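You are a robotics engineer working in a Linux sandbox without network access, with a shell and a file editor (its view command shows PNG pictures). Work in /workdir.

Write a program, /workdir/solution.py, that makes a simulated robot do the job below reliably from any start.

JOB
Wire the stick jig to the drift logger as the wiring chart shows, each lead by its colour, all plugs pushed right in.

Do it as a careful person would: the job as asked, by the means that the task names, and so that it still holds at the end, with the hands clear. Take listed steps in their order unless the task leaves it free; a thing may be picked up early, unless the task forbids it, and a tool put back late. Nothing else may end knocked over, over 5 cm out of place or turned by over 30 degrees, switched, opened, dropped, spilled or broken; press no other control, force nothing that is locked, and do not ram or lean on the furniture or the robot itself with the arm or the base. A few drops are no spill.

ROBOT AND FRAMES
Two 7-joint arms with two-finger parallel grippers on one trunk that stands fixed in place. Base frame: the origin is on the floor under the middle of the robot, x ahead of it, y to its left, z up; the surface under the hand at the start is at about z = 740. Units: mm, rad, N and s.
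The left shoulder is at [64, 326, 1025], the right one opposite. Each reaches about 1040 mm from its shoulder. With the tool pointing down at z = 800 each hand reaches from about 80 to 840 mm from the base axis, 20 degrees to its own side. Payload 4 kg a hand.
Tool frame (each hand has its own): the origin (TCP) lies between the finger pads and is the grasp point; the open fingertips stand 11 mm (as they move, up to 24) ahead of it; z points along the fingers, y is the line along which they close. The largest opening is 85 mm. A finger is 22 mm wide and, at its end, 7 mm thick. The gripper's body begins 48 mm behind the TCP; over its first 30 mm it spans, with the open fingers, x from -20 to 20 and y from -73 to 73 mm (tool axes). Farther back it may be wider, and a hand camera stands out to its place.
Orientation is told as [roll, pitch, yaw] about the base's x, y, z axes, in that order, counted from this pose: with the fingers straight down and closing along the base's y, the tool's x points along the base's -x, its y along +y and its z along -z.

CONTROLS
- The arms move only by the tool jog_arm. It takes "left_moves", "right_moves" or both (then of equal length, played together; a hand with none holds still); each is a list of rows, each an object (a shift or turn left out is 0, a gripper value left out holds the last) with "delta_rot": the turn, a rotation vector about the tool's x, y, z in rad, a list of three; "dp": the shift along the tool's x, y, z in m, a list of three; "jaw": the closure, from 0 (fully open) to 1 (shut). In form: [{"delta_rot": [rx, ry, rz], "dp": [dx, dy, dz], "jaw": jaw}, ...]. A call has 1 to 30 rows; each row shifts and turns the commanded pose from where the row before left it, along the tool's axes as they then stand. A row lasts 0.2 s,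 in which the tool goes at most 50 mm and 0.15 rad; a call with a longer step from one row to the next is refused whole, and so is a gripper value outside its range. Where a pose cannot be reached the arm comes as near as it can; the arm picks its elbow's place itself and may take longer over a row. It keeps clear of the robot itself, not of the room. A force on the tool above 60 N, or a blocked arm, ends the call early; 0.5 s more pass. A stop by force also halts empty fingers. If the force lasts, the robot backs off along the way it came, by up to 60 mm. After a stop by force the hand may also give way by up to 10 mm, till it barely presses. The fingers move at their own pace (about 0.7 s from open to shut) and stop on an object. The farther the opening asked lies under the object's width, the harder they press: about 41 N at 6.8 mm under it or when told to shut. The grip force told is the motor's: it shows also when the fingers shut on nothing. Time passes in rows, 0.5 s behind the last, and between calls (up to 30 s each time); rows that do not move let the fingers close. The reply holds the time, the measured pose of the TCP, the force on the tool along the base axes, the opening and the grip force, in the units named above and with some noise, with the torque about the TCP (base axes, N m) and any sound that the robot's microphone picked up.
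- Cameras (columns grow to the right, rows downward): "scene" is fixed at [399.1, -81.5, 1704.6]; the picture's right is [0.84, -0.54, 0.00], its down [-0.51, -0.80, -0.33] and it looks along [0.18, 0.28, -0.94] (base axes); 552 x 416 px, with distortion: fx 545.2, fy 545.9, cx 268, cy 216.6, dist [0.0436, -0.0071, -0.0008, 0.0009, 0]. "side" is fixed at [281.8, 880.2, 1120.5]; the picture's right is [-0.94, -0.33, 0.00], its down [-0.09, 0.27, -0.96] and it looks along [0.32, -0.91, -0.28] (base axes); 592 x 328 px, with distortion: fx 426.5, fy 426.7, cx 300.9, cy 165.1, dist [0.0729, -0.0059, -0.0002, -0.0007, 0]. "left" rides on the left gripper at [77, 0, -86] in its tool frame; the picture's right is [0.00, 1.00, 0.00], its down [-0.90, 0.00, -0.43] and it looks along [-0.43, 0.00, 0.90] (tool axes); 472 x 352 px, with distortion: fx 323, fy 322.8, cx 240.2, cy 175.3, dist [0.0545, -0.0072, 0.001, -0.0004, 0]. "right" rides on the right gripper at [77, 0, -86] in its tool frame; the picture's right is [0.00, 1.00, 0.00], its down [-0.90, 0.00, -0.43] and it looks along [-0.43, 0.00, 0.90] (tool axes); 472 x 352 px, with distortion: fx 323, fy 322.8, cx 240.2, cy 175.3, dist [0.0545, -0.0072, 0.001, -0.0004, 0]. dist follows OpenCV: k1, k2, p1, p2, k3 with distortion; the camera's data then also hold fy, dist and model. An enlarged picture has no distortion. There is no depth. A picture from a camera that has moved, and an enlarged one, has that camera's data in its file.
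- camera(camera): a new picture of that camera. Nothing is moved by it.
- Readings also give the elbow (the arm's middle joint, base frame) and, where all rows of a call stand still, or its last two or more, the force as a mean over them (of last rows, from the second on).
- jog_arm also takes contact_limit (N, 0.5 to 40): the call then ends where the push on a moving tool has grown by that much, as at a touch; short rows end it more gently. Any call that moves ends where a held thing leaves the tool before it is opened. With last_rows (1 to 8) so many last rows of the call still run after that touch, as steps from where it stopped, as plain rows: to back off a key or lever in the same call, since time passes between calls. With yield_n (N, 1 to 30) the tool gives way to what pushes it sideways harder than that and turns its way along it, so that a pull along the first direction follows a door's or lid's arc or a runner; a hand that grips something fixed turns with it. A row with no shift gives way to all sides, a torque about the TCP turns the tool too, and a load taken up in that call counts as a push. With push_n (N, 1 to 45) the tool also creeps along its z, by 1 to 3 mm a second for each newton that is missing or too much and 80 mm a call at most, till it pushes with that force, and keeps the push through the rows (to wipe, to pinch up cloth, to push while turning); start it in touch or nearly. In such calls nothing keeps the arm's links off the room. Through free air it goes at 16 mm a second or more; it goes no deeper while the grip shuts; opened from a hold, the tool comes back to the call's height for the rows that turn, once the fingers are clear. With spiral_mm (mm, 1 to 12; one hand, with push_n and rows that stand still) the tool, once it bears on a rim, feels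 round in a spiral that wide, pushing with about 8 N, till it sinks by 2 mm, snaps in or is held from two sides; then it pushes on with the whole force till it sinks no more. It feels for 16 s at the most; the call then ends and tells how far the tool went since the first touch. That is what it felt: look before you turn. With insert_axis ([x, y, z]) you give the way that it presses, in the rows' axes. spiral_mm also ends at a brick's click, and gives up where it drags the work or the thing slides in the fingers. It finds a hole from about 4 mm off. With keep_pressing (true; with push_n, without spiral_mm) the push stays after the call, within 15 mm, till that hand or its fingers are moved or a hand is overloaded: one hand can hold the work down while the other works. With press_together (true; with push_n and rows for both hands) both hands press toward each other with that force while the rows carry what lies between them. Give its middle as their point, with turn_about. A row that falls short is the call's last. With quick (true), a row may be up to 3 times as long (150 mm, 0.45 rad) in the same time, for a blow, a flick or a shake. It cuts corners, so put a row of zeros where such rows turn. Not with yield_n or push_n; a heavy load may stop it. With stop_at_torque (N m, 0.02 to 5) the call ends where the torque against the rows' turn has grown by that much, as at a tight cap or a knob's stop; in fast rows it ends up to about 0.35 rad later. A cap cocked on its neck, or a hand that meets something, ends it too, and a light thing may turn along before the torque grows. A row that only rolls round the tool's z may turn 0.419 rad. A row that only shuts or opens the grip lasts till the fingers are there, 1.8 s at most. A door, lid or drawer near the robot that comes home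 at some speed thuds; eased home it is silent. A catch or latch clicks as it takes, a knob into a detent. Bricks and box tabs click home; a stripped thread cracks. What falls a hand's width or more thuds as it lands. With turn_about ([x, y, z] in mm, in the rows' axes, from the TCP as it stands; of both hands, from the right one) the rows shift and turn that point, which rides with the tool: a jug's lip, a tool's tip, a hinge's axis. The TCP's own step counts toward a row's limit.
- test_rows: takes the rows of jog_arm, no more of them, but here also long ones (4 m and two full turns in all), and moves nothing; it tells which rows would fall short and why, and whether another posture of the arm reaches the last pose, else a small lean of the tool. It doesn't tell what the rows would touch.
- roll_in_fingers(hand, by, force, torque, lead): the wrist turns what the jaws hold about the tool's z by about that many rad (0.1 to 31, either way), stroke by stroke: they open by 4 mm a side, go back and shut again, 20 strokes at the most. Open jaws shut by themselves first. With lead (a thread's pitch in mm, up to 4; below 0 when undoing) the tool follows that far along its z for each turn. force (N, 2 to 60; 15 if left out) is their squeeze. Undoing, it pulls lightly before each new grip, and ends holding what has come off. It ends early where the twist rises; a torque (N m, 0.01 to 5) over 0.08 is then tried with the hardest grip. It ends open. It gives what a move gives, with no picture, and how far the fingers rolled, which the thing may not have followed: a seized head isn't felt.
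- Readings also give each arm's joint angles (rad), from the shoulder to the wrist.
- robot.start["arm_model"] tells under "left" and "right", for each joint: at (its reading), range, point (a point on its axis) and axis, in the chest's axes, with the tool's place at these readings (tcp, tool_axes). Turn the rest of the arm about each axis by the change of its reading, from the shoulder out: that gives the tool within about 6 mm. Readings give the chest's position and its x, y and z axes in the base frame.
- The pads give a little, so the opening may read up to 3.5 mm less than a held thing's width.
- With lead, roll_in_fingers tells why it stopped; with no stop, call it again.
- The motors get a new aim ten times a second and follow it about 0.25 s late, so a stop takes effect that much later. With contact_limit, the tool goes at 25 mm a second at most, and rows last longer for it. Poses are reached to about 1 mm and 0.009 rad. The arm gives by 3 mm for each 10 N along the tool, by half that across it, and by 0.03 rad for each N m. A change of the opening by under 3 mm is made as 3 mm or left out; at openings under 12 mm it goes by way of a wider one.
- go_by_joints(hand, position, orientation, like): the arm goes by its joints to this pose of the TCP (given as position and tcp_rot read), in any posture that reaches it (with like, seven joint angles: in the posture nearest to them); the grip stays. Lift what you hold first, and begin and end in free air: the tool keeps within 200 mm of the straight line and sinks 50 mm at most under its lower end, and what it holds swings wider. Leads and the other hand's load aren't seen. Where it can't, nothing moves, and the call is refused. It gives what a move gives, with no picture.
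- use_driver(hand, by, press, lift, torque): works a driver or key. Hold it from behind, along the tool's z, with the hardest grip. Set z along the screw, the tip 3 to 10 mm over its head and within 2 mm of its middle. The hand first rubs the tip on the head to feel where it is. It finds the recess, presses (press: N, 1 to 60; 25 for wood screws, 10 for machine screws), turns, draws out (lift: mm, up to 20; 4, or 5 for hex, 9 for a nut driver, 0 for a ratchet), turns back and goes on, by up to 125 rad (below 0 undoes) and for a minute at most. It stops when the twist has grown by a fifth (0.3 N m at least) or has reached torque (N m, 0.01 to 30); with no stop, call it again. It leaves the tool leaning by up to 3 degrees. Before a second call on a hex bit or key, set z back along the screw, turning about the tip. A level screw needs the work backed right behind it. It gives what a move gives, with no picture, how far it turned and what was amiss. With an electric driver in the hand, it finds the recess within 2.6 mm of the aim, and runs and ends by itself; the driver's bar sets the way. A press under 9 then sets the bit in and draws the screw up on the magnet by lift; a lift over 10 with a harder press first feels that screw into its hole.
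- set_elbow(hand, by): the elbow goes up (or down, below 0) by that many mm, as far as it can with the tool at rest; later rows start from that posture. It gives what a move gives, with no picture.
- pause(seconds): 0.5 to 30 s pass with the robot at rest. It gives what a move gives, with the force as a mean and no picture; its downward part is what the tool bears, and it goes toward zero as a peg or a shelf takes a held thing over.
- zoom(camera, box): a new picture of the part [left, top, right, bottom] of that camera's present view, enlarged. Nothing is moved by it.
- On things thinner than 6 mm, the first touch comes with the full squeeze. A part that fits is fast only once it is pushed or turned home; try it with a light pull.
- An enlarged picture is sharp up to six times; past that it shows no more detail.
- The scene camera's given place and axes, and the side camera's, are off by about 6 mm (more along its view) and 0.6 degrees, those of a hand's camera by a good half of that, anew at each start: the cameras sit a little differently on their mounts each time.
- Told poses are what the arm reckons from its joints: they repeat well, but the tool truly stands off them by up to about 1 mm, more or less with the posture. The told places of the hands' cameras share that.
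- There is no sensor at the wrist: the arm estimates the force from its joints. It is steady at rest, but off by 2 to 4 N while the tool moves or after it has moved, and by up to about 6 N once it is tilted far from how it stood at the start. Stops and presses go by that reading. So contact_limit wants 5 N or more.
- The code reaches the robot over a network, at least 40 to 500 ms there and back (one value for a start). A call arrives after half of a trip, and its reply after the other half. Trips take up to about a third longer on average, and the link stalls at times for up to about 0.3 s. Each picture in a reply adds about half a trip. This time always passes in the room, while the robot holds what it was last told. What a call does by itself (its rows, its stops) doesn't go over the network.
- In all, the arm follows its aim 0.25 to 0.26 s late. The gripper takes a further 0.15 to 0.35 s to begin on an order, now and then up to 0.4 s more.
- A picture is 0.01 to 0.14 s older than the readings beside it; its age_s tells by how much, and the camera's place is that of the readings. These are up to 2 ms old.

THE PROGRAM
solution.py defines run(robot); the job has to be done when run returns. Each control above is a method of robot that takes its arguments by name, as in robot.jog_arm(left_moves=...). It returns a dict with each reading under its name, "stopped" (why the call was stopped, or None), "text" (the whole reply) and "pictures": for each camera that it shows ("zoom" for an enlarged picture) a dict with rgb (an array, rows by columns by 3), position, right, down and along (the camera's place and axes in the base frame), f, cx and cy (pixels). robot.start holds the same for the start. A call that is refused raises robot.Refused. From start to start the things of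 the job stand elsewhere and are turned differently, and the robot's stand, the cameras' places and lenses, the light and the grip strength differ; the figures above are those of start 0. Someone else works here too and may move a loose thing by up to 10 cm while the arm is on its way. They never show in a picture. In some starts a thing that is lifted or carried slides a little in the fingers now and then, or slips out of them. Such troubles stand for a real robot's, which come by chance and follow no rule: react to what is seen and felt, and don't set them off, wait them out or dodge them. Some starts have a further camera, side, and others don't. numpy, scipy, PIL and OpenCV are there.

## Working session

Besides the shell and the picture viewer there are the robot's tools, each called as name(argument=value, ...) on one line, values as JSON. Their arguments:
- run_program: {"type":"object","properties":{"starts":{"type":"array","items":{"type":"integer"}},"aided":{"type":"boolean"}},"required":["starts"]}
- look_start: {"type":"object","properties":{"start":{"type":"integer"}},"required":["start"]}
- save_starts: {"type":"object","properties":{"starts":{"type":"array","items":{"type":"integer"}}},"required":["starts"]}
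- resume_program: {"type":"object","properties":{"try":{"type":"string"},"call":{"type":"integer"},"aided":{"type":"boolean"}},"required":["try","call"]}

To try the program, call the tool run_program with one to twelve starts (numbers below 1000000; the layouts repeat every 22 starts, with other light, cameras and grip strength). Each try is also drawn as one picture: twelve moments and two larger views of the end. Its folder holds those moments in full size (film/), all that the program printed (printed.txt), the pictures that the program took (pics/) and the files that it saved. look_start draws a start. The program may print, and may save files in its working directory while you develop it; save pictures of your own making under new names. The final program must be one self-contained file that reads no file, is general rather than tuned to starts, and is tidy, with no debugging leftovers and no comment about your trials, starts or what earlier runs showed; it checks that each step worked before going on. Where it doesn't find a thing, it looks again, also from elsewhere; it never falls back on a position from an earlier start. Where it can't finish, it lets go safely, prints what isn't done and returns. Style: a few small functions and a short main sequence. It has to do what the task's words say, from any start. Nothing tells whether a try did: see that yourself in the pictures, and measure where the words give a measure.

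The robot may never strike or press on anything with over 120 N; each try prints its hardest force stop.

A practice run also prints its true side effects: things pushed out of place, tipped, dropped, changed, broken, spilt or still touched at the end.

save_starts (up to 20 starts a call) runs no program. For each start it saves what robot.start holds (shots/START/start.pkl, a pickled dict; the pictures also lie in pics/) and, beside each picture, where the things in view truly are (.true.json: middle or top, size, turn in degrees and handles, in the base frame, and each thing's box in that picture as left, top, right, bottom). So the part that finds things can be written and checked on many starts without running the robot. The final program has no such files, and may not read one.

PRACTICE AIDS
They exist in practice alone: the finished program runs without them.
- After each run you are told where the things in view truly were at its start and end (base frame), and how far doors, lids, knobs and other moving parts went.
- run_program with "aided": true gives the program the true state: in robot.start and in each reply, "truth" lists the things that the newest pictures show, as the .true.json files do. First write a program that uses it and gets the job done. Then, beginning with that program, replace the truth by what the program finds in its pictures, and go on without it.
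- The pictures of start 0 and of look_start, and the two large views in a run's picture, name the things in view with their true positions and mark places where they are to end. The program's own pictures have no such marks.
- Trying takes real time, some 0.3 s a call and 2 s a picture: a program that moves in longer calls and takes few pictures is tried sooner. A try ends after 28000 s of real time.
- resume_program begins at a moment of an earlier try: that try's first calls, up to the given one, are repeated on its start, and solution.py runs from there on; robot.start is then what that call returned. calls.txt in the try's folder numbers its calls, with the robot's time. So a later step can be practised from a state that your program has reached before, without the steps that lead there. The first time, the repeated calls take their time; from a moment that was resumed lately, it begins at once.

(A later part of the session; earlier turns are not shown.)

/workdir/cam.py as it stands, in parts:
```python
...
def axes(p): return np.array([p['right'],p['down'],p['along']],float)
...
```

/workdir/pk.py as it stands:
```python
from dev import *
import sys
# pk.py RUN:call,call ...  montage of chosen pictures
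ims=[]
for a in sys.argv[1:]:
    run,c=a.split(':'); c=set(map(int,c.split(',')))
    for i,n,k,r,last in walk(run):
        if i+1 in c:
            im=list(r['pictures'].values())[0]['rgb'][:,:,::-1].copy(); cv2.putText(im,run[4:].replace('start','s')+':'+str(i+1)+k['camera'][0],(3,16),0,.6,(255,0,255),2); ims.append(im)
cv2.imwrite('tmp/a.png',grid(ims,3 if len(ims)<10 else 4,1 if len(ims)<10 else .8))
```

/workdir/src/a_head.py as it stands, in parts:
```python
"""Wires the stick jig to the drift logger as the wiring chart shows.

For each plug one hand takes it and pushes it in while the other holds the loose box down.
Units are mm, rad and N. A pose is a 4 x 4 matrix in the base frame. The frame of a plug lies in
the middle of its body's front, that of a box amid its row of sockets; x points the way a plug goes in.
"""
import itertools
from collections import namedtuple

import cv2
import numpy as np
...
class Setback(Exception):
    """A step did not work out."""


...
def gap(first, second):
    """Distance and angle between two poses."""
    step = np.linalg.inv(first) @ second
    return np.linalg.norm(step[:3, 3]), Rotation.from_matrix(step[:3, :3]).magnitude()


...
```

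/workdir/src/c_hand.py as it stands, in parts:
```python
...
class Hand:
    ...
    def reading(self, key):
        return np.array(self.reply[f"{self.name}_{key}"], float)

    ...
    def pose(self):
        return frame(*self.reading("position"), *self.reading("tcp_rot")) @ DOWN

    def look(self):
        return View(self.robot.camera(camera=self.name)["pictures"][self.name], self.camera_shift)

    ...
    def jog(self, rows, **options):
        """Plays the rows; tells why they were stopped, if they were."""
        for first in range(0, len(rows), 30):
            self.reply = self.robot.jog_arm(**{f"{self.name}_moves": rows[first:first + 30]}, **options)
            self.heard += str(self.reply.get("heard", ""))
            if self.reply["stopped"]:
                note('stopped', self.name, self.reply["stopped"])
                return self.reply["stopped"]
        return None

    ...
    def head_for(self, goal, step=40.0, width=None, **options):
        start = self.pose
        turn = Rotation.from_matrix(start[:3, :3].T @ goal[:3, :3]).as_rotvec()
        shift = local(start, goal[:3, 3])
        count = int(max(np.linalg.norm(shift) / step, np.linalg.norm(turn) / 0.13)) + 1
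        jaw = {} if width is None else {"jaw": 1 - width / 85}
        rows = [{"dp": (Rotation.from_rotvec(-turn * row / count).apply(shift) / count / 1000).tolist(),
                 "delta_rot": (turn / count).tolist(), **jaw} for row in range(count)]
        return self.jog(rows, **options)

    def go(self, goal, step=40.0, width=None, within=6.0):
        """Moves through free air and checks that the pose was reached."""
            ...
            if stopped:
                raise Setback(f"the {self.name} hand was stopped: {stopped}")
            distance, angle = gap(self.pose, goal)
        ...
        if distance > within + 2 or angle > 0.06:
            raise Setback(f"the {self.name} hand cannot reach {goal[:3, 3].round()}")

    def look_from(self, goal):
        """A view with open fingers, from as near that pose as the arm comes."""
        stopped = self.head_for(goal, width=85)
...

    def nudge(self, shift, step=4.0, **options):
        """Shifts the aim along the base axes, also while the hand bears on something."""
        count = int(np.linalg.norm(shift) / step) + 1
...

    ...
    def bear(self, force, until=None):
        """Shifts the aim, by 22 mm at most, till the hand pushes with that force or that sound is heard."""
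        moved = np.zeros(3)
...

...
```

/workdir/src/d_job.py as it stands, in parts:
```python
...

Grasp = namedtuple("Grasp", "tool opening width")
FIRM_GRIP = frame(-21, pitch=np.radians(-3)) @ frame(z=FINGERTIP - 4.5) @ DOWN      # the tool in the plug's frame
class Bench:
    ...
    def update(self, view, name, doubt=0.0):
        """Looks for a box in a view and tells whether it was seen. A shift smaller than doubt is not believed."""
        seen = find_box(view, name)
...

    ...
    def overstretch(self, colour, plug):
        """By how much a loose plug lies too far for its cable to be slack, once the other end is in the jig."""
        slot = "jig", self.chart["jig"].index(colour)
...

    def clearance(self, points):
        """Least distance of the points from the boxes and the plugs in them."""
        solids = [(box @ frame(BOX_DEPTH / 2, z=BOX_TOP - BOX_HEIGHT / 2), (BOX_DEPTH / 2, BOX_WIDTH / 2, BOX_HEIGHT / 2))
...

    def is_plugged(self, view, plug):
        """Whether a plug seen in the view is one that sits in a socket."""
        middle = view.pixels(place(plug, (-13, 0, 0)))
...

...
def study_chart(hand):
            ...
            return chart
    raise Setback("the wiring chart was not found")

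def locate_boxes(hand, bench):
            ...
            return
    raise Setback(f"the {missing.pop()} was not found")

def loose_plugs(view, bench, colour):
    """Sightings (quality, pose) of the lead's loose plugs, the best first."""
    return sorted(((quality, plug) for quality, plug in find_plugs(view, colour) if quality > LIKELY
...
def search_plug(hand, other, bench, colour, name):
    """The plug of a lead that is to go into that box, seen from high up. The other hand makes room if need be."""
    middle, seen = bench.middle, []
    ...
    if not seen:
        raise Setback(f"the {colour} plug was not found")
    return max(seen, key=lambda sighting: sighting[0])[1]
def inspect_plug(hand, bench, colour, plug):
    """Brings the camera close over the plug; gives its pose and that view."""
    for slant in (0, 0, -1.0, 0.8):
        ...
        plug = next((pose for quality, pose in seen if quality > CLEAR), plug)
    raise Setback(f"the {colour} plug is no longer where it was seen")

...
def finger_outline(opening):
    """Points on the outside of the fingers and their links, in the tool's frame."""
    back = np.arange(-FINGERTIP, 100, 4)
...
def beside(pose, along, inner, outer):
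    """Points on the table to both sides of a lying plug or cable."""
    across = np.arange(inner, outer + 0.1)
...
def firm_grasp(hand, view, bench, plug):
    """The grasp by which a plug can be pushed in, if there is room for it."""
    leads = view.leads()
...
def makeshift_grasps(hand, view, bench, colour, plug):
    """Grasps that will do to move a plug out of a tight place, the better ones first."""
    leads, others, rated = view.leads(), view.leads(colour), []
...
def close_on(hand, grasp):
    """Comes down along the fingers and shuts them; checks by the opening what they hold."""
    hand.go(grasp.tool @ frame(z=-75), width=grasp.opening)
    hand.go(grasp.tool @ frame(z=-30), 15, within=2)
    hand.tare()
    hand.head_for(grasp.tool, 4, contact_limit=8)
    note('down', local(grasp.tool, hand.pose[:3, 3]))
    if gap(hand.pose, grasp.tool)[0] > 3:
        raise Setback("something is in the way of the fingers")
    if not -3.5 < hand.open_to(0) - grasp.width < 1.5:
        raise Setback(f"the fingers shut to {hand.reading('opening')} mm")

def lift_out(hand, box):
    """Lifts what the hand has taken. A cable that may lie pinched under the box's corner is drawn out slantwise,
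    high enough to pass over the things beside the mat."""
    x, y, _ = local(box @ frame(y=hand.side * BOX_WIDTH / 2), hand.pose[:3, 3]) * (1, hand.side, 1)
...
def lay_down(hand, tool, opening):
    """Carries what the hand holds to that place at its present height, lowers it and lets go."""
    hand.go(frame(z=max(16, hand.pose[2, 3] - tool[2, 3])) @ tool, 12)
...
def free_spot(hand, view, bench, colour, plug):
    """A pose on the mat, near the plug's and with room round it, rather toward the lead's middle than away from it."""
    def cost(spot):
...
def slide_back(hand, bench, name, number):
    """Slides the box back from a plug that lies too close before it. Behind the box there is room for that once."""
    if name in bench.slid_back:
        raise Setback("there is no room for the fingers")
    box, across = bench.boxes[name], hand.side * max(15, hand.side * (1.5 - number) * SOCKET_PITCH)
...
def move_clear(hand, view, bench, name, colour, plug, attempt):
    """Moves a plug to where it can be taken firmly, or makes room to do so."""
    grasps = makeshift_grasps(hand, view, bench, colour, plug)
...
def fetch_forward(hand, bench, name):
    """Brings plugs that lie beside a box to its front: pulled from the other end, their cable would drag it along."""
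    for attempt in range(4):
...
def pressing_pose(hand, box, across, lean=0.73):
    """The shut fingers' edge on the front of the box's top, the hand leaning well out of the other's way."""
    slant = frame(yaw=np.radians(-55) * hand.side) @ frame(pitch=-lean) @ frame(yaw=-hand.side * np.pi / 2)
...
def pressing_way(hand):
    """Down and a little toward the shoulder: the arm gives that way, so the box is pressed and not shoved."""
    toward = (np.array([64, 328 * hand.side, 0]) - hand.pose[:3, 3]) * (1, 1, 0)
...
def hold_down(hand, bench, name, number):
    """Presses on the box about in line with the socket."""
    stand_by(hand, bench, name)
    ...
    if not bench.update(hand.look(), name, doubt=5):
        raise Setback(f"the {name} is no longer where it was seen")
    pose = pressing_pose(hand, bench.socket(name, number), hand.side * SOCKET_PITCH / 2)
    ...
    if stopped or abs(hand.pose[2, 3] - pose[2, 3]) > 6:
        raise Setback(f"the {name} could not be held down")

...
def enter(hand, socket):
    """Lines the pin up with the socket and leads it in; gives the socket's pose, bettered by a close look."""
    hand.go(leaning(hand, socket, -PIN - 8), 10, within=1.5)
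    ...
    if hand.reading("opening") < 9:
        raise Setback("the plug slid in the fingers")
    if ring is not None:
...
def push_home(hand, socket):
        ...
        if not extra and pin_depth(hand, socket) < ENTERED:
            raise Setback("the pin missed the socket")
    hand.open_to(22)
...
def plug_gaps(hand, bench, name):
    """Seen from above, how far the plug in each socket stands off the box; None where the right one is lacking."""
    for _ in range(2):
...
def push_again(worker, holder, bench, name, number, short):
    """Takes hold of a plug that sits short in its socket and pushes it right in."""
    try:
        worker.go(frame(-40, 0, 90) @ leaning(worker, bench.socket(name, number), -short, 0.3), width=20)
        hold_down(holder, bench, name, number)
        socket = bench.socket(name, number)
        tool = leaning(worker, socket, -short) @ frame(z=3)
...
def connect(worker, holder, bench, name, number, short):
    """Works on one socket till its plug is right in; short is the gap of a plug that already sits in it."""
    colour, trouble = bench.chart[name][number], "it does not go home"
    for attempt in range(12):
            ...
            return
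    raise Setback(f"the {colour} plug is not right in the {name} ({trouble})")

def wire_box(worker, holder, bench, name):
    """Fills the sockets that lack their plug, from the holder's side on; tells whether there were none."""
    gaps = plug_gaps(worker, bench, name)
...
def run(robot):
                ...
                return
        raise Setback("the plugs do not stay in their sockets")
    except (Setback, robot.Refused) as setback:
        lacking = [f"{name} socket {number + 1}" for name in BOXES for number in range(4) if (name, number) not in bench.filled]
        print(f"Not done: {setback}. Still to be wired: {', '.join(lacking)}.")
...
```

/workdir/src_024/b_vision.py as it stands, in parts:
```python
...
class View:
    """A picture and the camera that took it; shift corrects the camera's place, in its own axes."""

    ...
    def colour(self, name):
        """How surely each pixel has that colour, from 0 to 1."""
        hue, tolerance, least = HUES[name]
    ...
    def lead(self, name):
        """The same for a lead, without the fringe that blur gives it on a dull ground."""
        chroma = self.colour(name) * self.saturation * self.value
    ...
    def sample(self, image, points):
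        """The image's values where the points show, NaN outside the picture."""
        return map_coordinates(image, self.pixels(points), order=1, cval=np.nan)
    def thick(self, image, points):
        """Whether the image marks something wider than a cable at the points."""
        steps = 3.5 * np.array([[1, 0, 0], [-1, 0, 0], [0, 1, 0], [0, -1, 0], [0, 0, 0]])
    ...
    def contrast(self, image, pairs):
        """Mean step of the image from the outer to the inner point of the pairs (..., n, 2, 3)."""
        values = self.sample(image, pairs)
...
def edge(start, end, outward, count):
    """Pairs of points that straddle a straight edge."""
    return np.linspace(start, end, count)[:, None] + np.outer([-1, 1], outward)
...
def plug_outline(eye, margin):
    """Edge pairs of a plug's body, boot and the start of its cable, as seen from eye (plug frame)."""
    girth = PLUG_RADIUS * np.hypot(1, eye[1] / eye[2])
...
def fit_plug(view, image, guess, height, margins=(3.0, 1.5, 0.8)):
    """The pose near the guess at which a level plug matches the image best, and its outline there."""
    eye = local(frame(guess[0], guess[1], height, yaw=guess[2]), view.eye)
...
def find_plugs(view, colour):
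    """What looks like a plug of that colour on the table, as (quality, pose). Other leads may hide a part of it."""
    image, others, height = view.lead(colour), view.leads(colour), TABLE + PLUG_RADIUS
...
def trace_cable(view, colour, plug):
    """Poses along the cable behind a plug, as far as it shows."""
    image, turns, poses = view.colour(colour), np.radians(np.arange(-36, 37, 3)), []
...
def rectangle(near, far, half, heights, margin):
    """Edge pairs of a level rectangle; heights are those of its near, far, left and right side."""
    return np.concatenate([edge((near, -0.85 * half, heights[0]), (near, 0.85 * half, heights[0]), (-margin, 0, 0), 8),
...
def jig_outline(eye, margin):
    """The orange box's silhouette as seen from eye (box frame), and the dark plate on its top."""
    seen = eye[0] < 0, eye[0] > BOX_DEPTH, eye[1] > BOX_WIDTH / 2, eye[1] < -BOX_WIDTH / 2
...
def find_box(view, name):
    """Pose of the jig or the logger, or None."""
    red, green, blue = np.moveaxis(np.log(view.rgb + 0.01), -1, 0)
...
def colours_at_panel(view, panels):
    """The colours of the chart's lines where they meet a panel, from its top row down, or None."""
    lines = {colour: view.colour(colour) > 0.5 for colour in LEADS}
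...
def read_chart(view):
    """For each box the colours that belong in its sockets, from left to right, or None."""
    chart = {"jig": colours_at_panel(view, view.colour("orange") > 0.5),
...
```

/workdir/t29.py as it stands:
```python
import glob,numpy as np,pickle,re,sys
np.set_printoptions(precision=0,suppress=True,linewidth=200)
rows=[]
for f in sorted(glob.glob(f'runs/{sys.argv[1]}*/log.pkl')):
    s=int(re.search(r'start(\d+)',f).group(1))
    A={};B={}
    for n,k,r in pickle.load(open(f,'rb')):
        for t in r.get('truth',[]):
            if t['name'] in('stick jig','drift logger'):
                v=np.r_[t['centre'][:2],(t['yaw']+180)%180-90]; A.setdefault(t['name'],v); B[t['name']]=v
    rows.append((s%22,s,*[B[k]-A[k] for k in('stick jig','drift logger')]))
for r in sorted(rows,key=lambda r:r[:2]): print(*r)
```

run_program(starts=[193,130,136,215,131,112], aided=true)

```text
start 193: the program ran to its end; ended at 637 s after 370 calls; force stops 0; side effects: none; picture: runs/026_start193/film.png
truly, at the start (base frame, mm): yellow lead middle [531.0, 108.0, 742.0]; yellow plug middle [541.0, 298.0, 746.0], turned 177.0 degrees; yellow plug middle [522.0, -81.0, 746.0], turned 177.0 degrees; blue lead middle [598.0, 19.0, 742.0]; blue plug middle [614.0, 208.0, 746.0], turned 175.0 degrees; blue plug middle [582.0, -170.0, 746.0], turned 175.0 degrees; green lead middle [506.0, 30.0, 742.0]; green plug middle [494.0, 219.0, 746.0], turned -176.0 degrees; green plug middle [521.0, -159.0, 746.0], turned -176.0 degrees; red lead middle [701.0, -52.0, 742.0]; red plug middle [654.0, 132.0, 746.0], turned -165.0 degrees; red plug middle [749.0, -235.0, 746.0], turned -166.0 degrees; lock ring middle [542.0, -271.0, 773.0], turned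 -90.0 degrees; button pad middle [517.0, 377.0, 755.0], turned -90.0 degrees; direction pad middle [517.0, 431.0, 754.0], turned -90.0 degrees; menu key strip middle [577.0, 404.0, 754.0], turned -90.0 degrees
truly, at the end (base frame, mm): yellow lead middle [606.0, 101.0, 763.0]; yellow plug middle [690.0, 214.0, 774.0], turned 90.0 degrees; yellow plug middle [692.0, -16.0, 774.0], turned -70.0 degrees; blue lead middle [593.0, 107.0, 758.0]; blue plug middle [689.0, 183.0, 774.0], turned 90.0 degrees; blue plug middle [690.0, 46.0, 774.0], turned -48.0 degrees; green lead middle [600.0, 54.0, 762.0]; green plug middle [690.0, 152.0, 774.0], turned 90.0 degrees; green plug middle [693.0, -47.0, 774.0], turned -87.0 degrees; red lead middle [594.0, 54.0, 756.0]; red plug middle [689.0, 121.0, 774.0], turned 89.0 degrees; red plug middle [691.0, 15.0, 774.0], turned 86.0 degrees; lock ring middle [542.0, -271.0, 773.0], turned -90.0 degrees; button pad middle [517.0, 377.0, 755.0], turned -90.0 degrees; direction pad middle [517.0, 431.0, 754.0], turned -90.0 degrees; handheld middle [530.0, -355.0, 760.0], turned -90.0 degrees
All four leads are wired as the chart shows.
370 calls;

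start 130: the program ran to its end; ended at 526 s after 386 calls; force stops 0; side effects: none; picture: runs/026_start130/film.png
truly, at the start (base frame, mm): yellow lead middle [536.0, -18.0, 742.0]; yellow plug middle [530.0, 172.0, 746.0], turned -178.0 degrees; yellow plug middle [543.0, -207.0, 746.0], turned -178.0 degrees; blue lead middle [680.0, -71.0, 742.0]; blue plug middle [616.0, 107.0, 746.0], turned -161.0 degrees; blue plug middle [743.0, -250.0, 746.0], turned -161.0 degrees; green lead middle [489.0, -25.0, 742.0]; green plug middle [492.0, 165.0, 746.0], turned 179.0 degrees; green plug middle [486.0, -214.0, 746.0], turned 179.0 degrees; red lead middle [561.0, 56.0, 742.0]; red plug middle [568.0, 245.0, 746.0], turned 178.0 degrees; red plug middle [556.0, -133.0, 746.0], turned 178.0 degrees; lock ring middle [542.0, -321.0, 773.0], turned -90.0 degrees; new stick middle [655.0, -293.0, 762.0], turned -90.0 degrees; handheld middle [530.0, -405.0, 760.0], turned -90.0 degrees; new stick middle [655.0, -347.0, 762.0], turned -90.0 degrees
truly, at the end (base frame, mm): yellow lead middle [582.0, 32.0, 760.0]; yellow plug middle [650.0, 154.0, 774.0], turned 106.0 degrees; yellow plug middle [690.0, -63.0, 774.0], turned -74.0 degrees; blue lead middle [583.0, 32.0, 756.0]; blue plug middle [659.0, 124.0, 774.0], turned 106.0 degrees; blue plug middle [689.0, -1.0, 774.0], turned -83.0 degrees; green lead middle [585.0, -9.0, 762.0]; green plug middle [667.0, 94.0, 774.0], turned 106.0 degrees; green plug middle [690.0, -94.0, 774.0], turned -89.0 degrees; red lead middle [587.0, -4.0, 757.0]; red plug middle [676.0, 64.0, 774.0], turned 106.0 degrees; red plug middle [690.0, -32.0, 774.0], turned -89.0 degrees; lock ring middle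 [542.0, -321.0, 773.0], turned -90.0 degrees; direction pad middle [517.0, 381.0, 754.0], turned -90.0 degrees; button pad middle [517.0, 327.0, 755.0], turned -90.0 degrees; handheld middle [530.0, -405.0, 760.0], turned -90.0 degrees
All four leads are wired as the chart shows.
386 calls;

start 136: the program ran to its end; ended at 569 s after 363 calls; force stops 0; side effects: none; picture: runs/026_start136/film.png
truly, at the start (base frame, mm): yellow lead middle [532.0, 6.0, 742.0]; yellow plug middle [535.0, 195.0, 746.0], turned 179.0 degrees; yellow plug middle [531.0, -184.0, 746.0], turned 179.0 degrees; blue lead middle [689.0, -17.0, 742.0]; blue plug middle [669.0, 171.0, 746.0], turned -174.0 degrees; blue plug middle [710.0, -206.0, 746.0], turned -174.0 degrees; green lead middle [486.0, 29.0, 742.0]; green plug middle [486.0, 219.0, 746.0], turned -180.0 degrees; green plug middle [487.0, -160.0, 746.0], turned -180.0 degrees; red lead middle [587.0, -6.0, 742.0]; red plug middle [579.0, 184.0, 746.0], turned -177.0 degrees; red plug middle [598.0, -195.0, 746.0], turned -177.0 degrees; lock ring middle [542.0, -321.0, 773.0], turned -90.0 degrees; new stick middle [655.0, -293.0, 762.0], turned -90.0 degrees; handheld middle [530.0, -405.0, 760.0], turned -90.0 degrees; new stick middle [655.0, -347.0, 762.0], turned -90.0 degrees
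truly, at the end (base frame, mm): yellow lead middle [609.0, 49.0, 764.0]; yellow plug middle [700.0, 165.0, 774.0], turned 88.0 degrees; yellow plug middle [689.0, -63.0, 774.0], turned 73.0 degrees; blue lead middle [599.0, 60.0, 759.0]; blue plug middle [699.0, 134.0, 774.0], turned 87.0 degrees; blue plug middle [689.0, -1.0, 774.0], turned 90.0 degrees; green lead middle [602.0, 11.0, 763.0]; green plug middle [698.0, 103.0, 774.0], turned 88.0 degrees; green plug middle [689.0, -94.0, 774.0], turned -84.0 degrees; red lead middle [603.0, 22.0, 762.0]; red plug middle [697.0, 72.0, 774.0], turned 88.0 degrees; red plug middle [689.0, -32.0, 774.0], turned -75.0 degrees; lock ring middle [542.0, -321.0, 773.0], turned -90.0 degrees; direction pad middle [517.0, 381.0, 754.0], turned -90.0 degrees; button pad middle [517.0, 327.0, 755.0], turned -90.0 degrees; handheld middle [530.0, -405.0, 760.0], turned -90.0 degrees
All four leads are wired as the chart shows.
363 calls;

start 215: the program ran to its end; ended at 624 s after 377 calls; force stops 0; side effects: none; picture: runs/026_start215/film.png
truly, at the start (base frame, mm): yellow lead middle [531.0, 108.0, 742.0]; yellow plug middle [541.0, 298.0, 746.0], turned 177.0 degrees; yellow plug middle [522.0, -81.0, 746.0], turned 177.0 degrees; blue lead middle [598.0, 19.0, 742.0]; blue plug middle [614.0, 208.0, 746.0], turned 175.0 degrees; blue plug middle [582.0, -170.0, 746.0], turned 175.0 degrees; green lead middle [506.0, 30.0, 742.0]; green plug middle [494.0, 219.0, 746.0], turned -176.0 degrees; green plug middle [521.0, -159.0, 746.0], turned -176.0 degrees; red lead middle [701.0, -52.0, 742.0]; red plug middle [654.0, 132.0, 746.0], turned -165.0 degrees; red plug middle [749.0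, -235.0, 746.0], turned -166.0 degrees; lock ring middle [542.0, -271.0, 773.0], turned -90.0 degrees; button pad middle [517.0, 377.0, 755.0], turned -90.0 degrees; direction pad middle [517.0, 431.0, 754.0], turned -90.0 degrees; menu key strip middle [577.0, 404.0, 754.0], turned -90.0 degrees
truly, at the end (base frame, mm): yellow lead middle [606.0, 101.0, 764.0]; yellow plug middle [690.0, 214.0, 774.0], turned 90.0 degrees; yellow plug middle [691.0, -16.0, 774.0], turned -88.0 degrees; blue lead middle [593.0, 108.0, 758.0]; blue plug middle [690.0, 183.0, 774.0], turned 90.0 degrees; blue plug middle [690.0, 46.0, 774.0], turned -51.0 degrees; green lead middle [599.0, 54.0, 763.0]; green plug middle [690.0, 152.0, 774.0], turned 90.0 degrees; green plug middle [692.0, -47.0, 774.0], turned -87.0 degrees; red lead middle [594.0, 52.0, 756.0]; red plug middle [690.0, 121.0, 774.0], turned 86.0 degrees; red plug middle [691.0, 15.0, 774.0], turned 91.0 degrees; lock ring middle [542.0, -271.0, 773.0], turned -90.0 degrees; button pad middle [517.0, 377.0, 755.0], turned -90.0 degrees; direction pad middle [517.0, 431.0, 754.0], turned -90.0 degrees; handheld middle [530.0, -355.0, 760.0], turned -90.0 degrees
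All four leads are wired as the chart shows.
377 calls;

start 131: the program ran to its end; ended at 540 s after 345 calls; force stops 0; side effects: none; picture: runs/026_start131/film.png
truly, at the start (base frame, mm): yellow lead middle [531.0, -12.0, 742.0]; yellow plug middle [521.0, 177.0, 746.0], turned -177.0 degrees; yellow plug middle [542.0, -201.0, 746.0], turned -177.0 degrees; blue lead middle [661.0, 20.0, 742.0]; blue plug middle [615.0, 204.0, 746.0], turned -166.0 degrees; blue plug middle [706.0, -164.0, 746.0], turned -166.0 degrees; green lead middle [487.0, 61.0, 742.0]; green plug middle [482.0, 250.0, 746.0], turned -178.0 degrees; green plug middle [495.0, -128.0, 746.0], turned -178.0 degrees; red lead middle [558.0, 61.0, 742.0]; red plug middle [554.0, 251.0, 746.0], turned -178.0 degrees; red plug middle [564.0, -128.0, 746.0], turned -179.0 degrees; button pad middle [517.0, 327.0, 755.0], turned -90.0 degrees; direction pad middle [517.0, 381.0, 754.0], turned -90.0 degrees; menu key strip middle [577.0, 354.0, 754.0], turned -90.0 degrees; keys tray middle [611.0, 354.0, 744.0], turned -90.0 degrees
truly, at the end (base frame, mm): yellow lead middle [590.0, 45.0, 762.0]; yellow plug middle [663.0, 166.0, 774.0], turned 99.0 degrees; yellow plug middle [690.0, -63.0, 774.0], turned -77.0 degrees; blue lead middle [584.0, 50.0, 757.0]; blue plug middle [668.0, 136.0, 774.0], turned 99.0 degrees; blue plug middle [689.0, -1.0, 774.0], turned -87.0 degrees; green lead middle [589.0, 2.0, 763.0]; green plug middle [673.0, 105.0, 774.0], turned 99.0 degrees; green plug middle [690.0, -94.0, 774.0], turned -91.0 degrees; red lead middle [585.0, 12.0, 757.0]; red plug middle [677.0, 74.0, 774.0], turned 99.0 degrees; red plug middle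 [689.0, -32.0, 774.0], turned -88.0 degrees; lock ring middle [542.0, -321.0, 773.0], turned -90.0 degrees; direction pad middle [517.0, 381.0, 754.0], turned -90.0 degrees; button pad middle [517.0, 327.0, 755.0], turned -90.0 degrees; handheld middle [530.0, -405.0, 760.0], turned -90.0 degrees
All four leads are wired as the chart shows.
345 calls;

start 112: the program ran to its end; ended at 607 s after 353 calls; force stops 0; side effects: none; picture: runs/026_start112/film.png
truly, at the start (base frame, mm): yellow lead middle [536.0, -34.0, 742.0]; yellow plug middle [535.0, 156.0, 746.0], turned -179.0 degrees; yellow plug middle [538.0, -223.0, 746.0], turned -179.0 degrees; blue lead middle [658.0, -75.0, 742.0]; blue plug middle [639.0, 114.0, 746.0], turned -175.0 degrees; blue plug middle [675.0, -263.0, 746.0], turned -175.0 degrees; green lead middle [488.0, -10.0, 742.0]; green plug middle [475.0, 179.0, 746.0], turned -176.0 degrees; green plug middle [503.0, -199.0, 746.0], turned -176.0 degrees; red lead middle [588.0, -72.0, 742.0]; red plug middle [579.0, 117.0, 746.0], turned -177.0 degrees; red plug middle [598.0, -261.0, 746.0], turned -177.0 degrees; button pad middle [517.0, 277.0, 755.0], turned -90.0 degrees; direction pad middle [517.0, 331.0, 754.0], turned -90.0 degrees; menu key strip middle [577.0, 304.0, 754.0], turned -90.0 degrees; lock ring middle [542.0, -371.0, 773.0], turned -90.0 degrees
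truly, at the end (base frame, mm): yellow lead middle [592.0, -9.0, 763.0]; yellow plug middle [664.0, 112.0, 774.0], turned 88.0 degrees; yellow plug middle [690.0, -113.0, 774.0], turned -90.0 degrees; blue lead middle [582.0, 0.0, 756.0]; blue plug middle [663.0, 81.0, 774.0], turned 88.0 degrees; blue plug middle [690.0, -51.0, 774.0], turned 89.0 degrees; green lead middle [585.0, -47.0, 760.0]; green plug middle [662.0, 50.0, 774.0], turned 88.0 degrees; green plug middle [690.0, -144.0, 774.0], turned -89.0 degrees; red lead middle [589.0, -45.0, 761.0]; red plug middle [662.0, 19.0, 774.0], turned 88.0 degrees; red plug middle [690.0, -82.0, 774.0], turned -82.0 degrees; lock ring middle [542.0, -371.0, 773.0], turned -90.0 degrees; direction pad middle [517.0, 331.0, 754.0], turned -90.0 degrees; lower shell middle [530.0, 480.0, 758.0], turned -90.0 degrees; button pad middle [517.0, 277.0, 755.0], turned -90.0 degrees
All four leads are wired as the chart shows.
353 calls;
```

```bash
cd /workdir && python3 t29.py 026; python3 st2.py 026; for s in 193 130 136 215 131 112; do echo == $s; grep -n "astray\|draw\|relocate\|SETBACK\|slide" runs/026_start$s/notes.txt | head -8; done; python3 pk.py $(for s in 193 130 136 215 131; do echo 026_start$s:$(grep "astray \[\]" runs/026_start$s/notes.txt | awk '{print $1}'); done)
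```

```text
2 112 [0. 0. 0.] [0. 0. 0.]
4 136 [ 9. -1. -2.] [0. 0. 0.]
17 193 [0. 0. 0.] [ 2. -1.  2.]
17 215 [0. 0. 0.] [ 2. -1.  2.]
20 130 [ 0. -1.  0.] [0. 0. 0.]
21 131 [0. 0. 0.] [0. 0. 0.]
026_start112 4(-0,0) 7(-1,-0) mv 7(-1,0) 6(-0,0) -3s5(-0,-1) 5(-1,0) 3s7RR(6,-8) 5(-1,0)
026_start130 mv 4(-1,-0) 2s8R(0,0) mv 5(-1,-0) -0s8R(-2,-2) 7(0,0) 7(0,0) 7(0,0) 6(1,-0)
026_start131 mv 6(-0,-0) 6(-0,-0) mv 7(-0,-1) 7(-0,-0) 6(1,-0) 0s8(1,0) 6(1,0) 7(1,1)
026_start136 mv 1s8(-1,-1) 6(-1,-0) SLIDE mv 7(-1,-0) 7(-0,0) -1s7(0,-1) 6(-0,-1) 6(0,-1) 6(0,-1)
026_start193 mv mv 6(-0,0) 6(-0,1) 7(-0,0) 6(-1,-0) 5(1,-0) 6(0,-0) mv 6(1,-0) 6(0,-0)
026_start215 mv mv 6(0,0) 6(0,0) 6(-1,-1) 6(-0,0) 6(-0,0) 2s8R(1,-1) mv 6(0,-0) 6(-0,0)
== 193
10: 24 astray [('red', array([ 753., -248.]))]
13: 26 relocate red [-102.   50.] [-13.   0.  18.]
15: 30 draw [-172.3    3.    10. ]
16: 38 astray []
22: 46 relocate red [-46. -50.] [-64.   1.  18.]
119:281 relocate yellow [22.  0.] [-13.  -0.  22.]
== 130
10: 22 astray [('blue', array([ 746., -260.]))]
13: 24 relocate blue [-98.  30.] [-13.  -0.  18.]
15: 28 draw [-143.1   -3.3   10. ]
16: 36 astray []
55:128 relocate blue [-30. -10.] [-13.   8.  21.]
== 136
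10: 24 astray [('blue', array([ 708., -215.]))]
13: 26 relocate blue [-62.  20.] [-13.   0.  18.]
15: 30 draw [-78.3  -7.3  10. ]
16: 38 astray []
53:119 slide [-11.1   1.8   1.8]
60:126 relocate blue [-34.   0.] [-20.   8.  21.]
== 215
10: 22 astray [('red', array([ 751., -245.]))]
13: 24 relocate red [-102.   50.] [-13.   0.  18.]
15: 28 draw [-169.7    2.8   10. ]
16: 36 astray []
22: 44 relocate red [-106.   10.] [-64.   1.  18.]
126:287 relocate yellow [18.  0.] [-13.  -0.  22.]
== 131
10: 22 astray [('blue', array([ 707., -173.]))]
13: 24 relocate blue [-70.   0.] [-13.   0.  18.]
15: 28 draw [-49.7 -16.1  10. ]
16: 36 astray []
49:112 relocate blue [-22.   0.] [-13.   0.  18.]
== 112
10: 22 astray []
43: 96 relocate blue [-42.   0.] [-13.   8.  21.]
```

View /workdir/tmp/a.png

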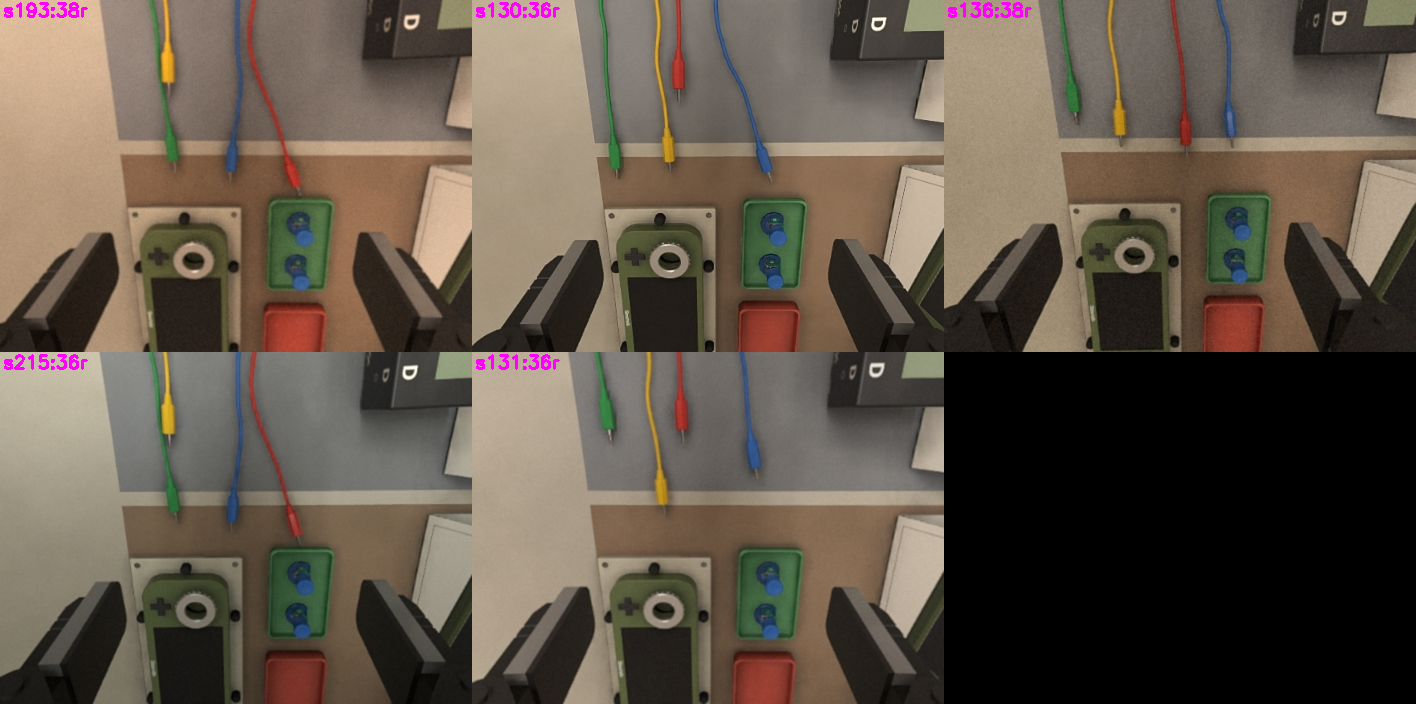

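```bash
cd /workdir && grep -B7 -A8 -m1 "home  \[" runs/026_start112/notes.txt; echo; grep -B6 -A4 "home  \[" runs/025_start171/notes.txt; echo;  grep -B6 -A4 "home  \[" runs/026_start130/notes.txt
```

```text
265 hold [ 1.8 -2.4 25.7] [-2.3  1.6 -2.6]
268 ring 0.57 [1.3 2.3 0. ]
270 stopped right stopped in row 9 (right hand): the force on the tool changed by as much as was asked; the commanded pose now lies on the row's line, as far along as the tool got
270 depth 2.67 [ 1.2  2.3 -0.3]
271 spiral 6.56 [-5.4  0.8 -1.5]
274 bear right 3 [21.2  1.4 -1.7] [ 675.9 -124.8  787.9]
280 bear right 6 [-0.9 -0.8  0.1] [ 675.4 -124.5  787.6]
280 home  [-4.4  0.5 -1.4]
290 bear right 7 [23.3  1.1 -0.6] [ 676.6 -120.5  782.8]
295 bear right 5 [ 1.3 -0.6  1.9] [ 676.3 -120.4  782.9]
295 home  [-3.5  4.6 -6.2]
299 bear right 1 [11.7  3.   0.8] [ 680.5 -118.9  781. ]
301 bear right 2 [ 0.2 -1.7  0.7] [ 680.4 -118.8  780.9]
301 home snap [ 0.6  6.1 -8.1]
308 logger 0.69 [700.7 -97.9   0.2]
308 gap logger 0 1.41 0.30 0.92 0.76

109 jig 0.83 [700.8 171.8  -1.3]
112 hold [ 3.5  3.3 22.8] [-1.8 -1.6 -2.6]
115 ring 0.59 [ 0.8 -2.5  0. ]
117 depth 5.46 [-4.  -0.7 -0.7]
121 bear left 4 [20.3 -1.3  0.2] [675.5 164.  788. ]
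124 bear left 3 [1.7 1.8 1.5] [675.1 163.8 787.6]
124 home  [-3.4 -1.2 -0.7]
132 bear left 5 [14.7  2.2  0.5] [684.8 161.5 785.4]
136 bear left 4 [1.2 1.5 0.9] [684.8 161.4 785.3]
136 home snap [ 6.3 -3.5 -3.1]
143 jig 1.00 [700.4 168.6  -0.1]
--
156 jig 0.81 [701.3 171.8  -1.4]
159 hold [-1.   0.5 23.3] [-2.  -2.7 -2.7]
162 ring 0.60 [ 1.  -2.8  0. ]
164 depth 4.50 [-8.   1.1  3.3]
169 bear left 5 [20.5 -1.3 -0.2] [675.5 195.1 788.3]
174 bear left 5 [0.9 1.  2. ] [675.  194.9 788.1]
174 home  [-4.1 -0.9 -0.3]
183 bear left 6 [16.   2.   0.1] [683.5 192.9 785.6]
188 bear left 5 [ 1.8  0.2 -0.8] [683.  192.4 785.3]
188 home snap [ 4.  -3.3 -3.1]
195 jig 1.00 [700.6 168.6  -0.2]

 97 stopped left stopped in row 10 (left hand): the force on the tool changed by as much as was asked; the commanded pose now lies on the row's line, as far along as the tool got
 97 depth 1.90 [-1.6  0.4  1.9]
 98 stopped left stopped in row 3 (left hand): it sank and bears again, or is held from two sides; the commanded pose is now the measured one
 98 spiral 7.58 [-4.4  0.6  1.2]
104 bear left 6 [22.5  4.7 -1.3] [648.6 104.6 790.5]
109 bear left 5 [0.5 2.6 1.2] [647.9 103.8 789.9]
109 home  [-4.2  0.7  1. ]
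114 bear left 2 [ 9.9  1.7 -2.1] [653.3 104.7 789.5]
117 bear left 3 [1.9 1.9 0. ] [653.1 104.5 789.3]
117 home snap [1.  0.1 0.4]
124 jig 1.00 [672.5 112.4  15.7]
--
194 stopped left stopped in row 9 (left hand): the force on the tool changed by as much as was asked; the commanded pose now lies on the row's line, as far along as the tool got
194 depth -0.18 [-2.4 -0.7  1.3]
195 stopped left stopped in row 3 (left hand): it sank and bears again, or is held from two sides; the commanded pose is now the measured one
195 spiral 7.76 [-4.2  0.3  0.7]
200 bear left 5 [21.6  3.6  0.2] [632.4 164.5 790.3]
208 bear left 8 [ 0.8 -0.5  0.1] [631.3 163.3 789.5]
208 home  [-4.3  0.1  0.8]
213 bear left 2 [11.5  1.9 -0.9] [634.9 162.3 787.1]
217 bear left 4 [-0.8  0.6  0.6] [634.7 161.8 786.9]
217 home snap [-1.4 -2.3 -1.8]
224 jig 1.00 [672.3 112.6  15.7]
```

```bash
cd /workdir && cp -r src src_026 && cat > main.py <<'E'
"""Wires the stick jig to the drift logger as the wiring chart shows.

For each plug one hand takes it and pushes it in while the other holds the loose box down.
Units are mm, rad and N. A pose is a 4 x 4 matrix in the base frame. The frame of a plug lies in the
middle of its body's front, that of a box amid its row of sockets; x points the way a plug goes in.
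"""
import itertools
from collections import namedtuple

import cv2
import numpy as np
from scipy.ndimage import map_coordinates
from scipy.spatial.transform import Rotation

TABLE, MAT_WIDTH = 740.0, 480.0
PLUG_RADIUS, PIN, CABLE_RADIUS, SLACK_SPAN = 6.0, 12.0, 2.0, 290.0
BOX_DEPTH, BOX_WIDTH, BOX_HEIGHT = 76.0, 144.0, 66.0
SOCKET_HEIGHT, SOCKET_PITCH = 33.8, 31.0
BOX_TOP = BOX_HEIGHT - SOCKET_HEIGHT
BOXES, LEADS = ("jig", "logger"), ("red", "yellow", "green", "blue")
HUES = {"red": (3, 10, 0.40), "yellow": (48, 15, 0.40), "green": (120, 30, 0.22),
        "blue": (217, 22, 0.36), "orange": (22, 9, 0.48)}       # hue, its tolerance, least saturation
CLEAR, LIKELY = 0.84, 0.58                                       # quality of a plug's sighting
FINGERTIP = 24.0                                                 # ahead of the TCP, jaws nearly shut
ENTERED = 3.5                                                    # least depth of a pin that has found its hole
SEATED = 4.0                                                     # largest gap that a plug at home may seem to leave
HOLD_FORCE, PUSH_FORCE = 33.0, 23.0
GIVE = 0.35                                                      # of the arm, in mm/N
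EASY_POSTURE = [-0.3, 0.3, -0.4, 1.8, 0.1, 1.15, 1.3]            # leaves every joint room
UP = np.array([0.0, 0.0, 1.0])

Grasp = namedtuple("Grasp", "tool opening width")


class Setback(Exception):
    """A step did not work out."""


# ---------------------------------------------------------------- geometry

def frame(x=0.0, y=0.0, z=0.0, roll=0.0, pitch=0.0, yaw=0.0):
    pose = np.eye(4)
    pose[:3, :3] = Rotation.from_euler("xyz", [roll, pitch, yaw]).as_matrix()
    pose[:3, 3] = x, y, z
    return pose


DOWN = frame(pitch=np.pi)
FIRM_GRIP = frame(-21, pitch=np.radians(-3)) @ frame(z=FINGERTIP - 4.5) @ DOWN      # the tool in the plug's frame


def place(pose, points):
    return np.asarray(points, float) @ pose[:3, :3].T + pose[:3, 3]


def local(pose, points):
    return (np.asarray(points, float) - pose[:3, 3]) @ pose[:3, :3]


def heading(pose):
    return np.arctan2(pose[1, 0], pose[0, 0])


def apart(first, second):
    """Distance and angle between two poses."""
    step = np.linalg.inv(first) @ second
    return np.linalg.norm(step[:3, 3]), Rotation.from_matrix(step[:3, :3]).magnitude()


def lattice(*axes):
    return np.stack(np.meshgrid(*axes, indexing="ij"), -1).reshape(-1, len(axes)).astype(float)


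def level(spot, height):
    """The pose of a level thing at a spot (x, y, heading)."""
    return frame(spot[0], spot[1], height, yaw=spot[2])


def spread(points, spots, height):
    """The points of a level thing as they lie at each of many spots."""
    x, y, turn = spots.T[:, :, None]
    u, v, w = points.reshape(-1, 3).T
    cos, sin = np.cos(turn), np.sin(turn)
    moved = np.stack(np.broadcast_arrays(x + cos * u - sin * v, y + sin * u + cos * v, height + w), -1)
    return moved.reshape(len(spots), *points.shape)


# ---------------------------------------------------------------- seeing

class View:
    """A picture and the camera that took it; shift corrects the camera's place, in its own axes."""

    def __init__(self, picture, shift):
        self.axes = np.array([picture[key] for key in ("right", "down", "along")], float)
        self.eye = np.array(picture["position"], float) + np.array(shift) @ self.axes
        self.lens = picture["f"], picture.get("fy", picture["f"]), picture["cx"], picture["cy"]
        self.dist = picture.get("dist", (0.0,) * 5)
        self.rgb = cv2.GaussianBlur(np.asarray(picture["rgb"], np.float32) / 255, (0, 0), 0.7)
        self.hue, self.saturation, self.value = cv2.split(cv2.cvtColor(self.rgb, cv2.COLOR_RGB2HSV))

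    def colour(self, name):
        """How surely each pixel has that colour, from 0 to 1."""
        hue, tolerance, least = HUES[name]
        off = abs((self.hue - hue + 180) % 360 - 180)
        return (np.clip((tolerance - off) / 4 + 0.5, 0, 1) * np.clip((self.saturation - least) / 0.2 + 0.5, 0, 1)
                * (self.value > 0.1))

    def lead(self, name):
        """The same for a lead, without the fringe that blur gives it on a dull ground."""
        chroma = self.colour(name) * self.saturation * self.value
        return self.colour(name) * np.clip(chroma / (0.3 * cv2.dilate(chroma, np.ones((9, 9))) + 1e-4) - 0.5, 0, 1)

    def leads(self, without=None):
        return np.max([self.lead(colour) for colour in LEADS if colour != without], 0)

    def pixels(self, points):
        x, y, depth = np.moveaxis((points - self.eye) @ self.axes.T, -1, 0)
        x, y = x / np.maximum(depth, 1), y / np.maximum(depth, 1)
        r2 = np.minimum(x * x + y * y, 2)
        k1, k2, p1, p2 = self.dist[:4]
        swell = 1 + k1 * r2 + k2 * r2 * r2 + 2 * (p1 * y + p2 * x)
        fx, fy, cx, cy = self.lens
        return np.array([cy + fy * (y * swell + p1 * r2), cx + fx * (x * swell + p2 * r2)])

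    def sample(self, image, points):
        """The image's values where the points show, NaN outside the picture."""
        return map_coordinates(image, self.pixels(points), order=1, cval=np.nan)

    def thick(self, image, points):
        """Whether the image marks something wider than a cable at the points."""
        steps = 3.5 * np.array([[1, 0, 0], [-1, 0, 0], [0, 1, 0], [0, -1, 0], [0, 0, 0]])
        return np.min([self.sample(image, points + step) for step in steps], 0) > 0.4

    def contrast(self, image, pairs):
        """Mean step of the image from the outer to the inner point of the pairs (..., n, 2, 3)."""
        values = self.sample(image, pairs)
        return np.nan_to_num(np.clip(values[..., 0] - values[..., 1], -1, 1)).mean(-1)


def edge(start, end, outward, count):
    """Pairs of points that straddle a straight edge."""
    return np.linspace(start, end, count)[:, None] + np.outer([-1, 1], outward)


def ranked(score, guesses, margin):
    """The guesses and their scores, the best first; score(guesses, margin) rates many guesses at once."""
    scores = np.concatenate([score(part, margin) for part in np.array_split(guesses, len(guesses) // 4000 + 1)])
    order = np.argsort(-scores)
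    return guesses[order], scores[order]


def climb(score, guess, steps, margins):
    """Refines a guess on ever finer grids."""
    moves = lattice(*[np.arange(-2, 3) if step else [0] for step in steps]) * steps
    for margin, scale in itertools.product(margins, (0.6, 0.2)):
        guesses = guess + moves * margin * scale
        scores = score(guesses, margin)
        guess = np.average(guesses, 0, np.exp((scores - scores.max()) / 0.01))
    return guess, scores.max()


def camera_shift(view, tool, opening):
    """How far the hand's camera sits from its told place, by the outline of the open pads, or None."""
    def score(shifts, margin):
        pad = np.concatenate([edge((9.5, 1.5, 10), (9.5, 6, 10), np.array([0.7, 0, 0.7]) * margin, 5),
                              edge((6, 0, 11), (-6, 0, 11), (0, -margin, 0), 8),
                              edge((-11, 0, 5), (-11, 0, -18), np.array([-0.7, -0.7, 0]) * margin, 12),
                              edge((11, 8, 6), (11, 8, 1), np.array([0.7, 0.7, 0]) * margin, 3)]) + (0, opening / 2, 0)
        pairs = place(tool, np.concatenate([pad, pad * (1, -1, 1)]))
        return -view.contrast(shade, pairs - (shifts @ view.axes)[:, None, None])

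    shade = view.rgb.mean(2) ** 2
    shade = np.minimum(shade / np.median(shade), 1)
    guess = ranked(score, lattice(*[np.arange(-12, 12.1, 1.5)] * 3), 2.0)[0][0]
    shift, quality = climb(score, guess, (1, 1, 1), (2.0, 1.0, 0.5))
    return shift if quality > 0.35 else None


def plug_outline(eye, margin):
    """Edge pairs of a plug's body, boot and the start of its cable, as seen from eye (plug frame)."""
    girth = PLUG_RADIUS * np.hypot(1, eye[1] / eye[2])
    front = PLUG_RADIUS * (-0.5 if eye[0] > 0 else 0.5)
    tail = [[(x, max(radius - margin, 0), 0), (x, radius * girth / PLUG_RADIUS + margin, 0)]
            for x, radius in ((-30, 3.6), (-34, 2.9), (-39, 2.0), (-44, 2.0))]
    half = np.concatenate([edge((-3, girth, 0), (-23, girth, 0), (0, margin, 0), 6),
                           edge((0, 1, front), (0, 3, front), (margin, 0, 0), 3), tail])
    return np.concatenate([half, half * (1, -1, 1)])


def fit_plug(view, image, guess, height, margins=(3.0, 1.5, 0.8)):
    """The pose near the guess at which a level plug matches the image best, and its outline there."""
    def score(spots, margin):
        return view.contrast(image, spread(plug_outline(eye, margin), spots, height))

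    eye = local(level(guess, height), view.eye)
    plug = level(climb(score, guess, (1, 1, 0.05), margins)[0], height)
    return plug, place(plug, plug_outline(eye, 1.6))


def find_plugs(view, colour):
    """What looks like a plug of that colour on the table, as (quality, pose). Other leads may hide a part of it."""
    def score(spots, margin):
        return view.contrast(image, spread(plug_outline(UP, margin), spots, height))

    image, others, height = view.lead(colour), view.leads(colour), TABLE + PLUG_RADIUS
    points = lattice(np.arange(200, 820, 3), view.eye[1] + np.arange(-420, 420, 3), [height])
    points = points[view.thick(image, points)] * (1, 1, 0)
    spots = [points + (13 * np.cos(turn), 13 * np.sin(turn), turn) for turn in np.radians(np.arange(0, 360, 15))]
    spots, scores = ranked(score, np.concatenate(spots), 3.5)
    spots, plugs = spots[scores > max(0.4, scores.max(initial=0) - 0.4)], []
    while len(spots):
        plug, pairs = fit_plug(view, image, spots[0], height)
        hidden = np.nan_to_num(view.sample(others, pairs[:, 0])).mean()
        plugs.append((view.contrast(image, pairs) + 0.6 * min(hidden, 0.25), plug))
        spots = spots[np.linalg.norm(spots[:, :2] - spots[0, :2], axis=1) > 18]
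    return plugs


def trace_cable(view, colour, plug):
    """Poses along the cable behind a plug, as far as it shows."""
    image, strip = view.colour(colour), lattice(np.arange(-18, 0), [-1, 0, 1], [0])
    pose, poses = plug @ frame(-40, 0, CABLE_RADIUS - PLUG_RADIUS), []
    for _ in range(14):
        ways = [pose @ frame(yaw=turn) for turn in np.radians(np.arange(-36, 37, 3))]
        fits = [np.nan_to_num(view.sample(image, place(way, strip))).mean() for way in ways]
        if max(fits) < 0.4:
            break
        pose = ways[np.argmax(fits)] @ frame(-12)
        poses.append(pose)
    return poses


def find_socket(view, socket):
    """The socket's pose by the light ring round its hole, or None."""
    def score(spots, _):
        return view.contrast(image, spread(pairs, spots, socket[2, 3]))

    turns = np.radians(np.arange(0, 360, 20))
    circle = np.c_[0 * turns, np.cos(turns), np.sin(turns)]
    pairs = np.concatenate([np.stack([2.75 * circle, radius * circle], 1) for radius in (1.7, 3.8)])
    image, near = np.log(view.rgb[..., 2] + 0.04), np.arange(-7, 7, 0.4)
    spots = place(socket, lattice(near, near, [0])) * (1, 1, 0) + heading(socket) * UP
    spot, quality = climb(score, ranked(score, spots, 0)[0][0], (1, 1, 0), (0.4,))
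    return level(spot, socket[2, 3]) if quality > 0.15 else None


def rectangle(near, far, half, heights, margin):
    """Edge pairs of a level rectangle; heights are those of its near, far, left and right side."""
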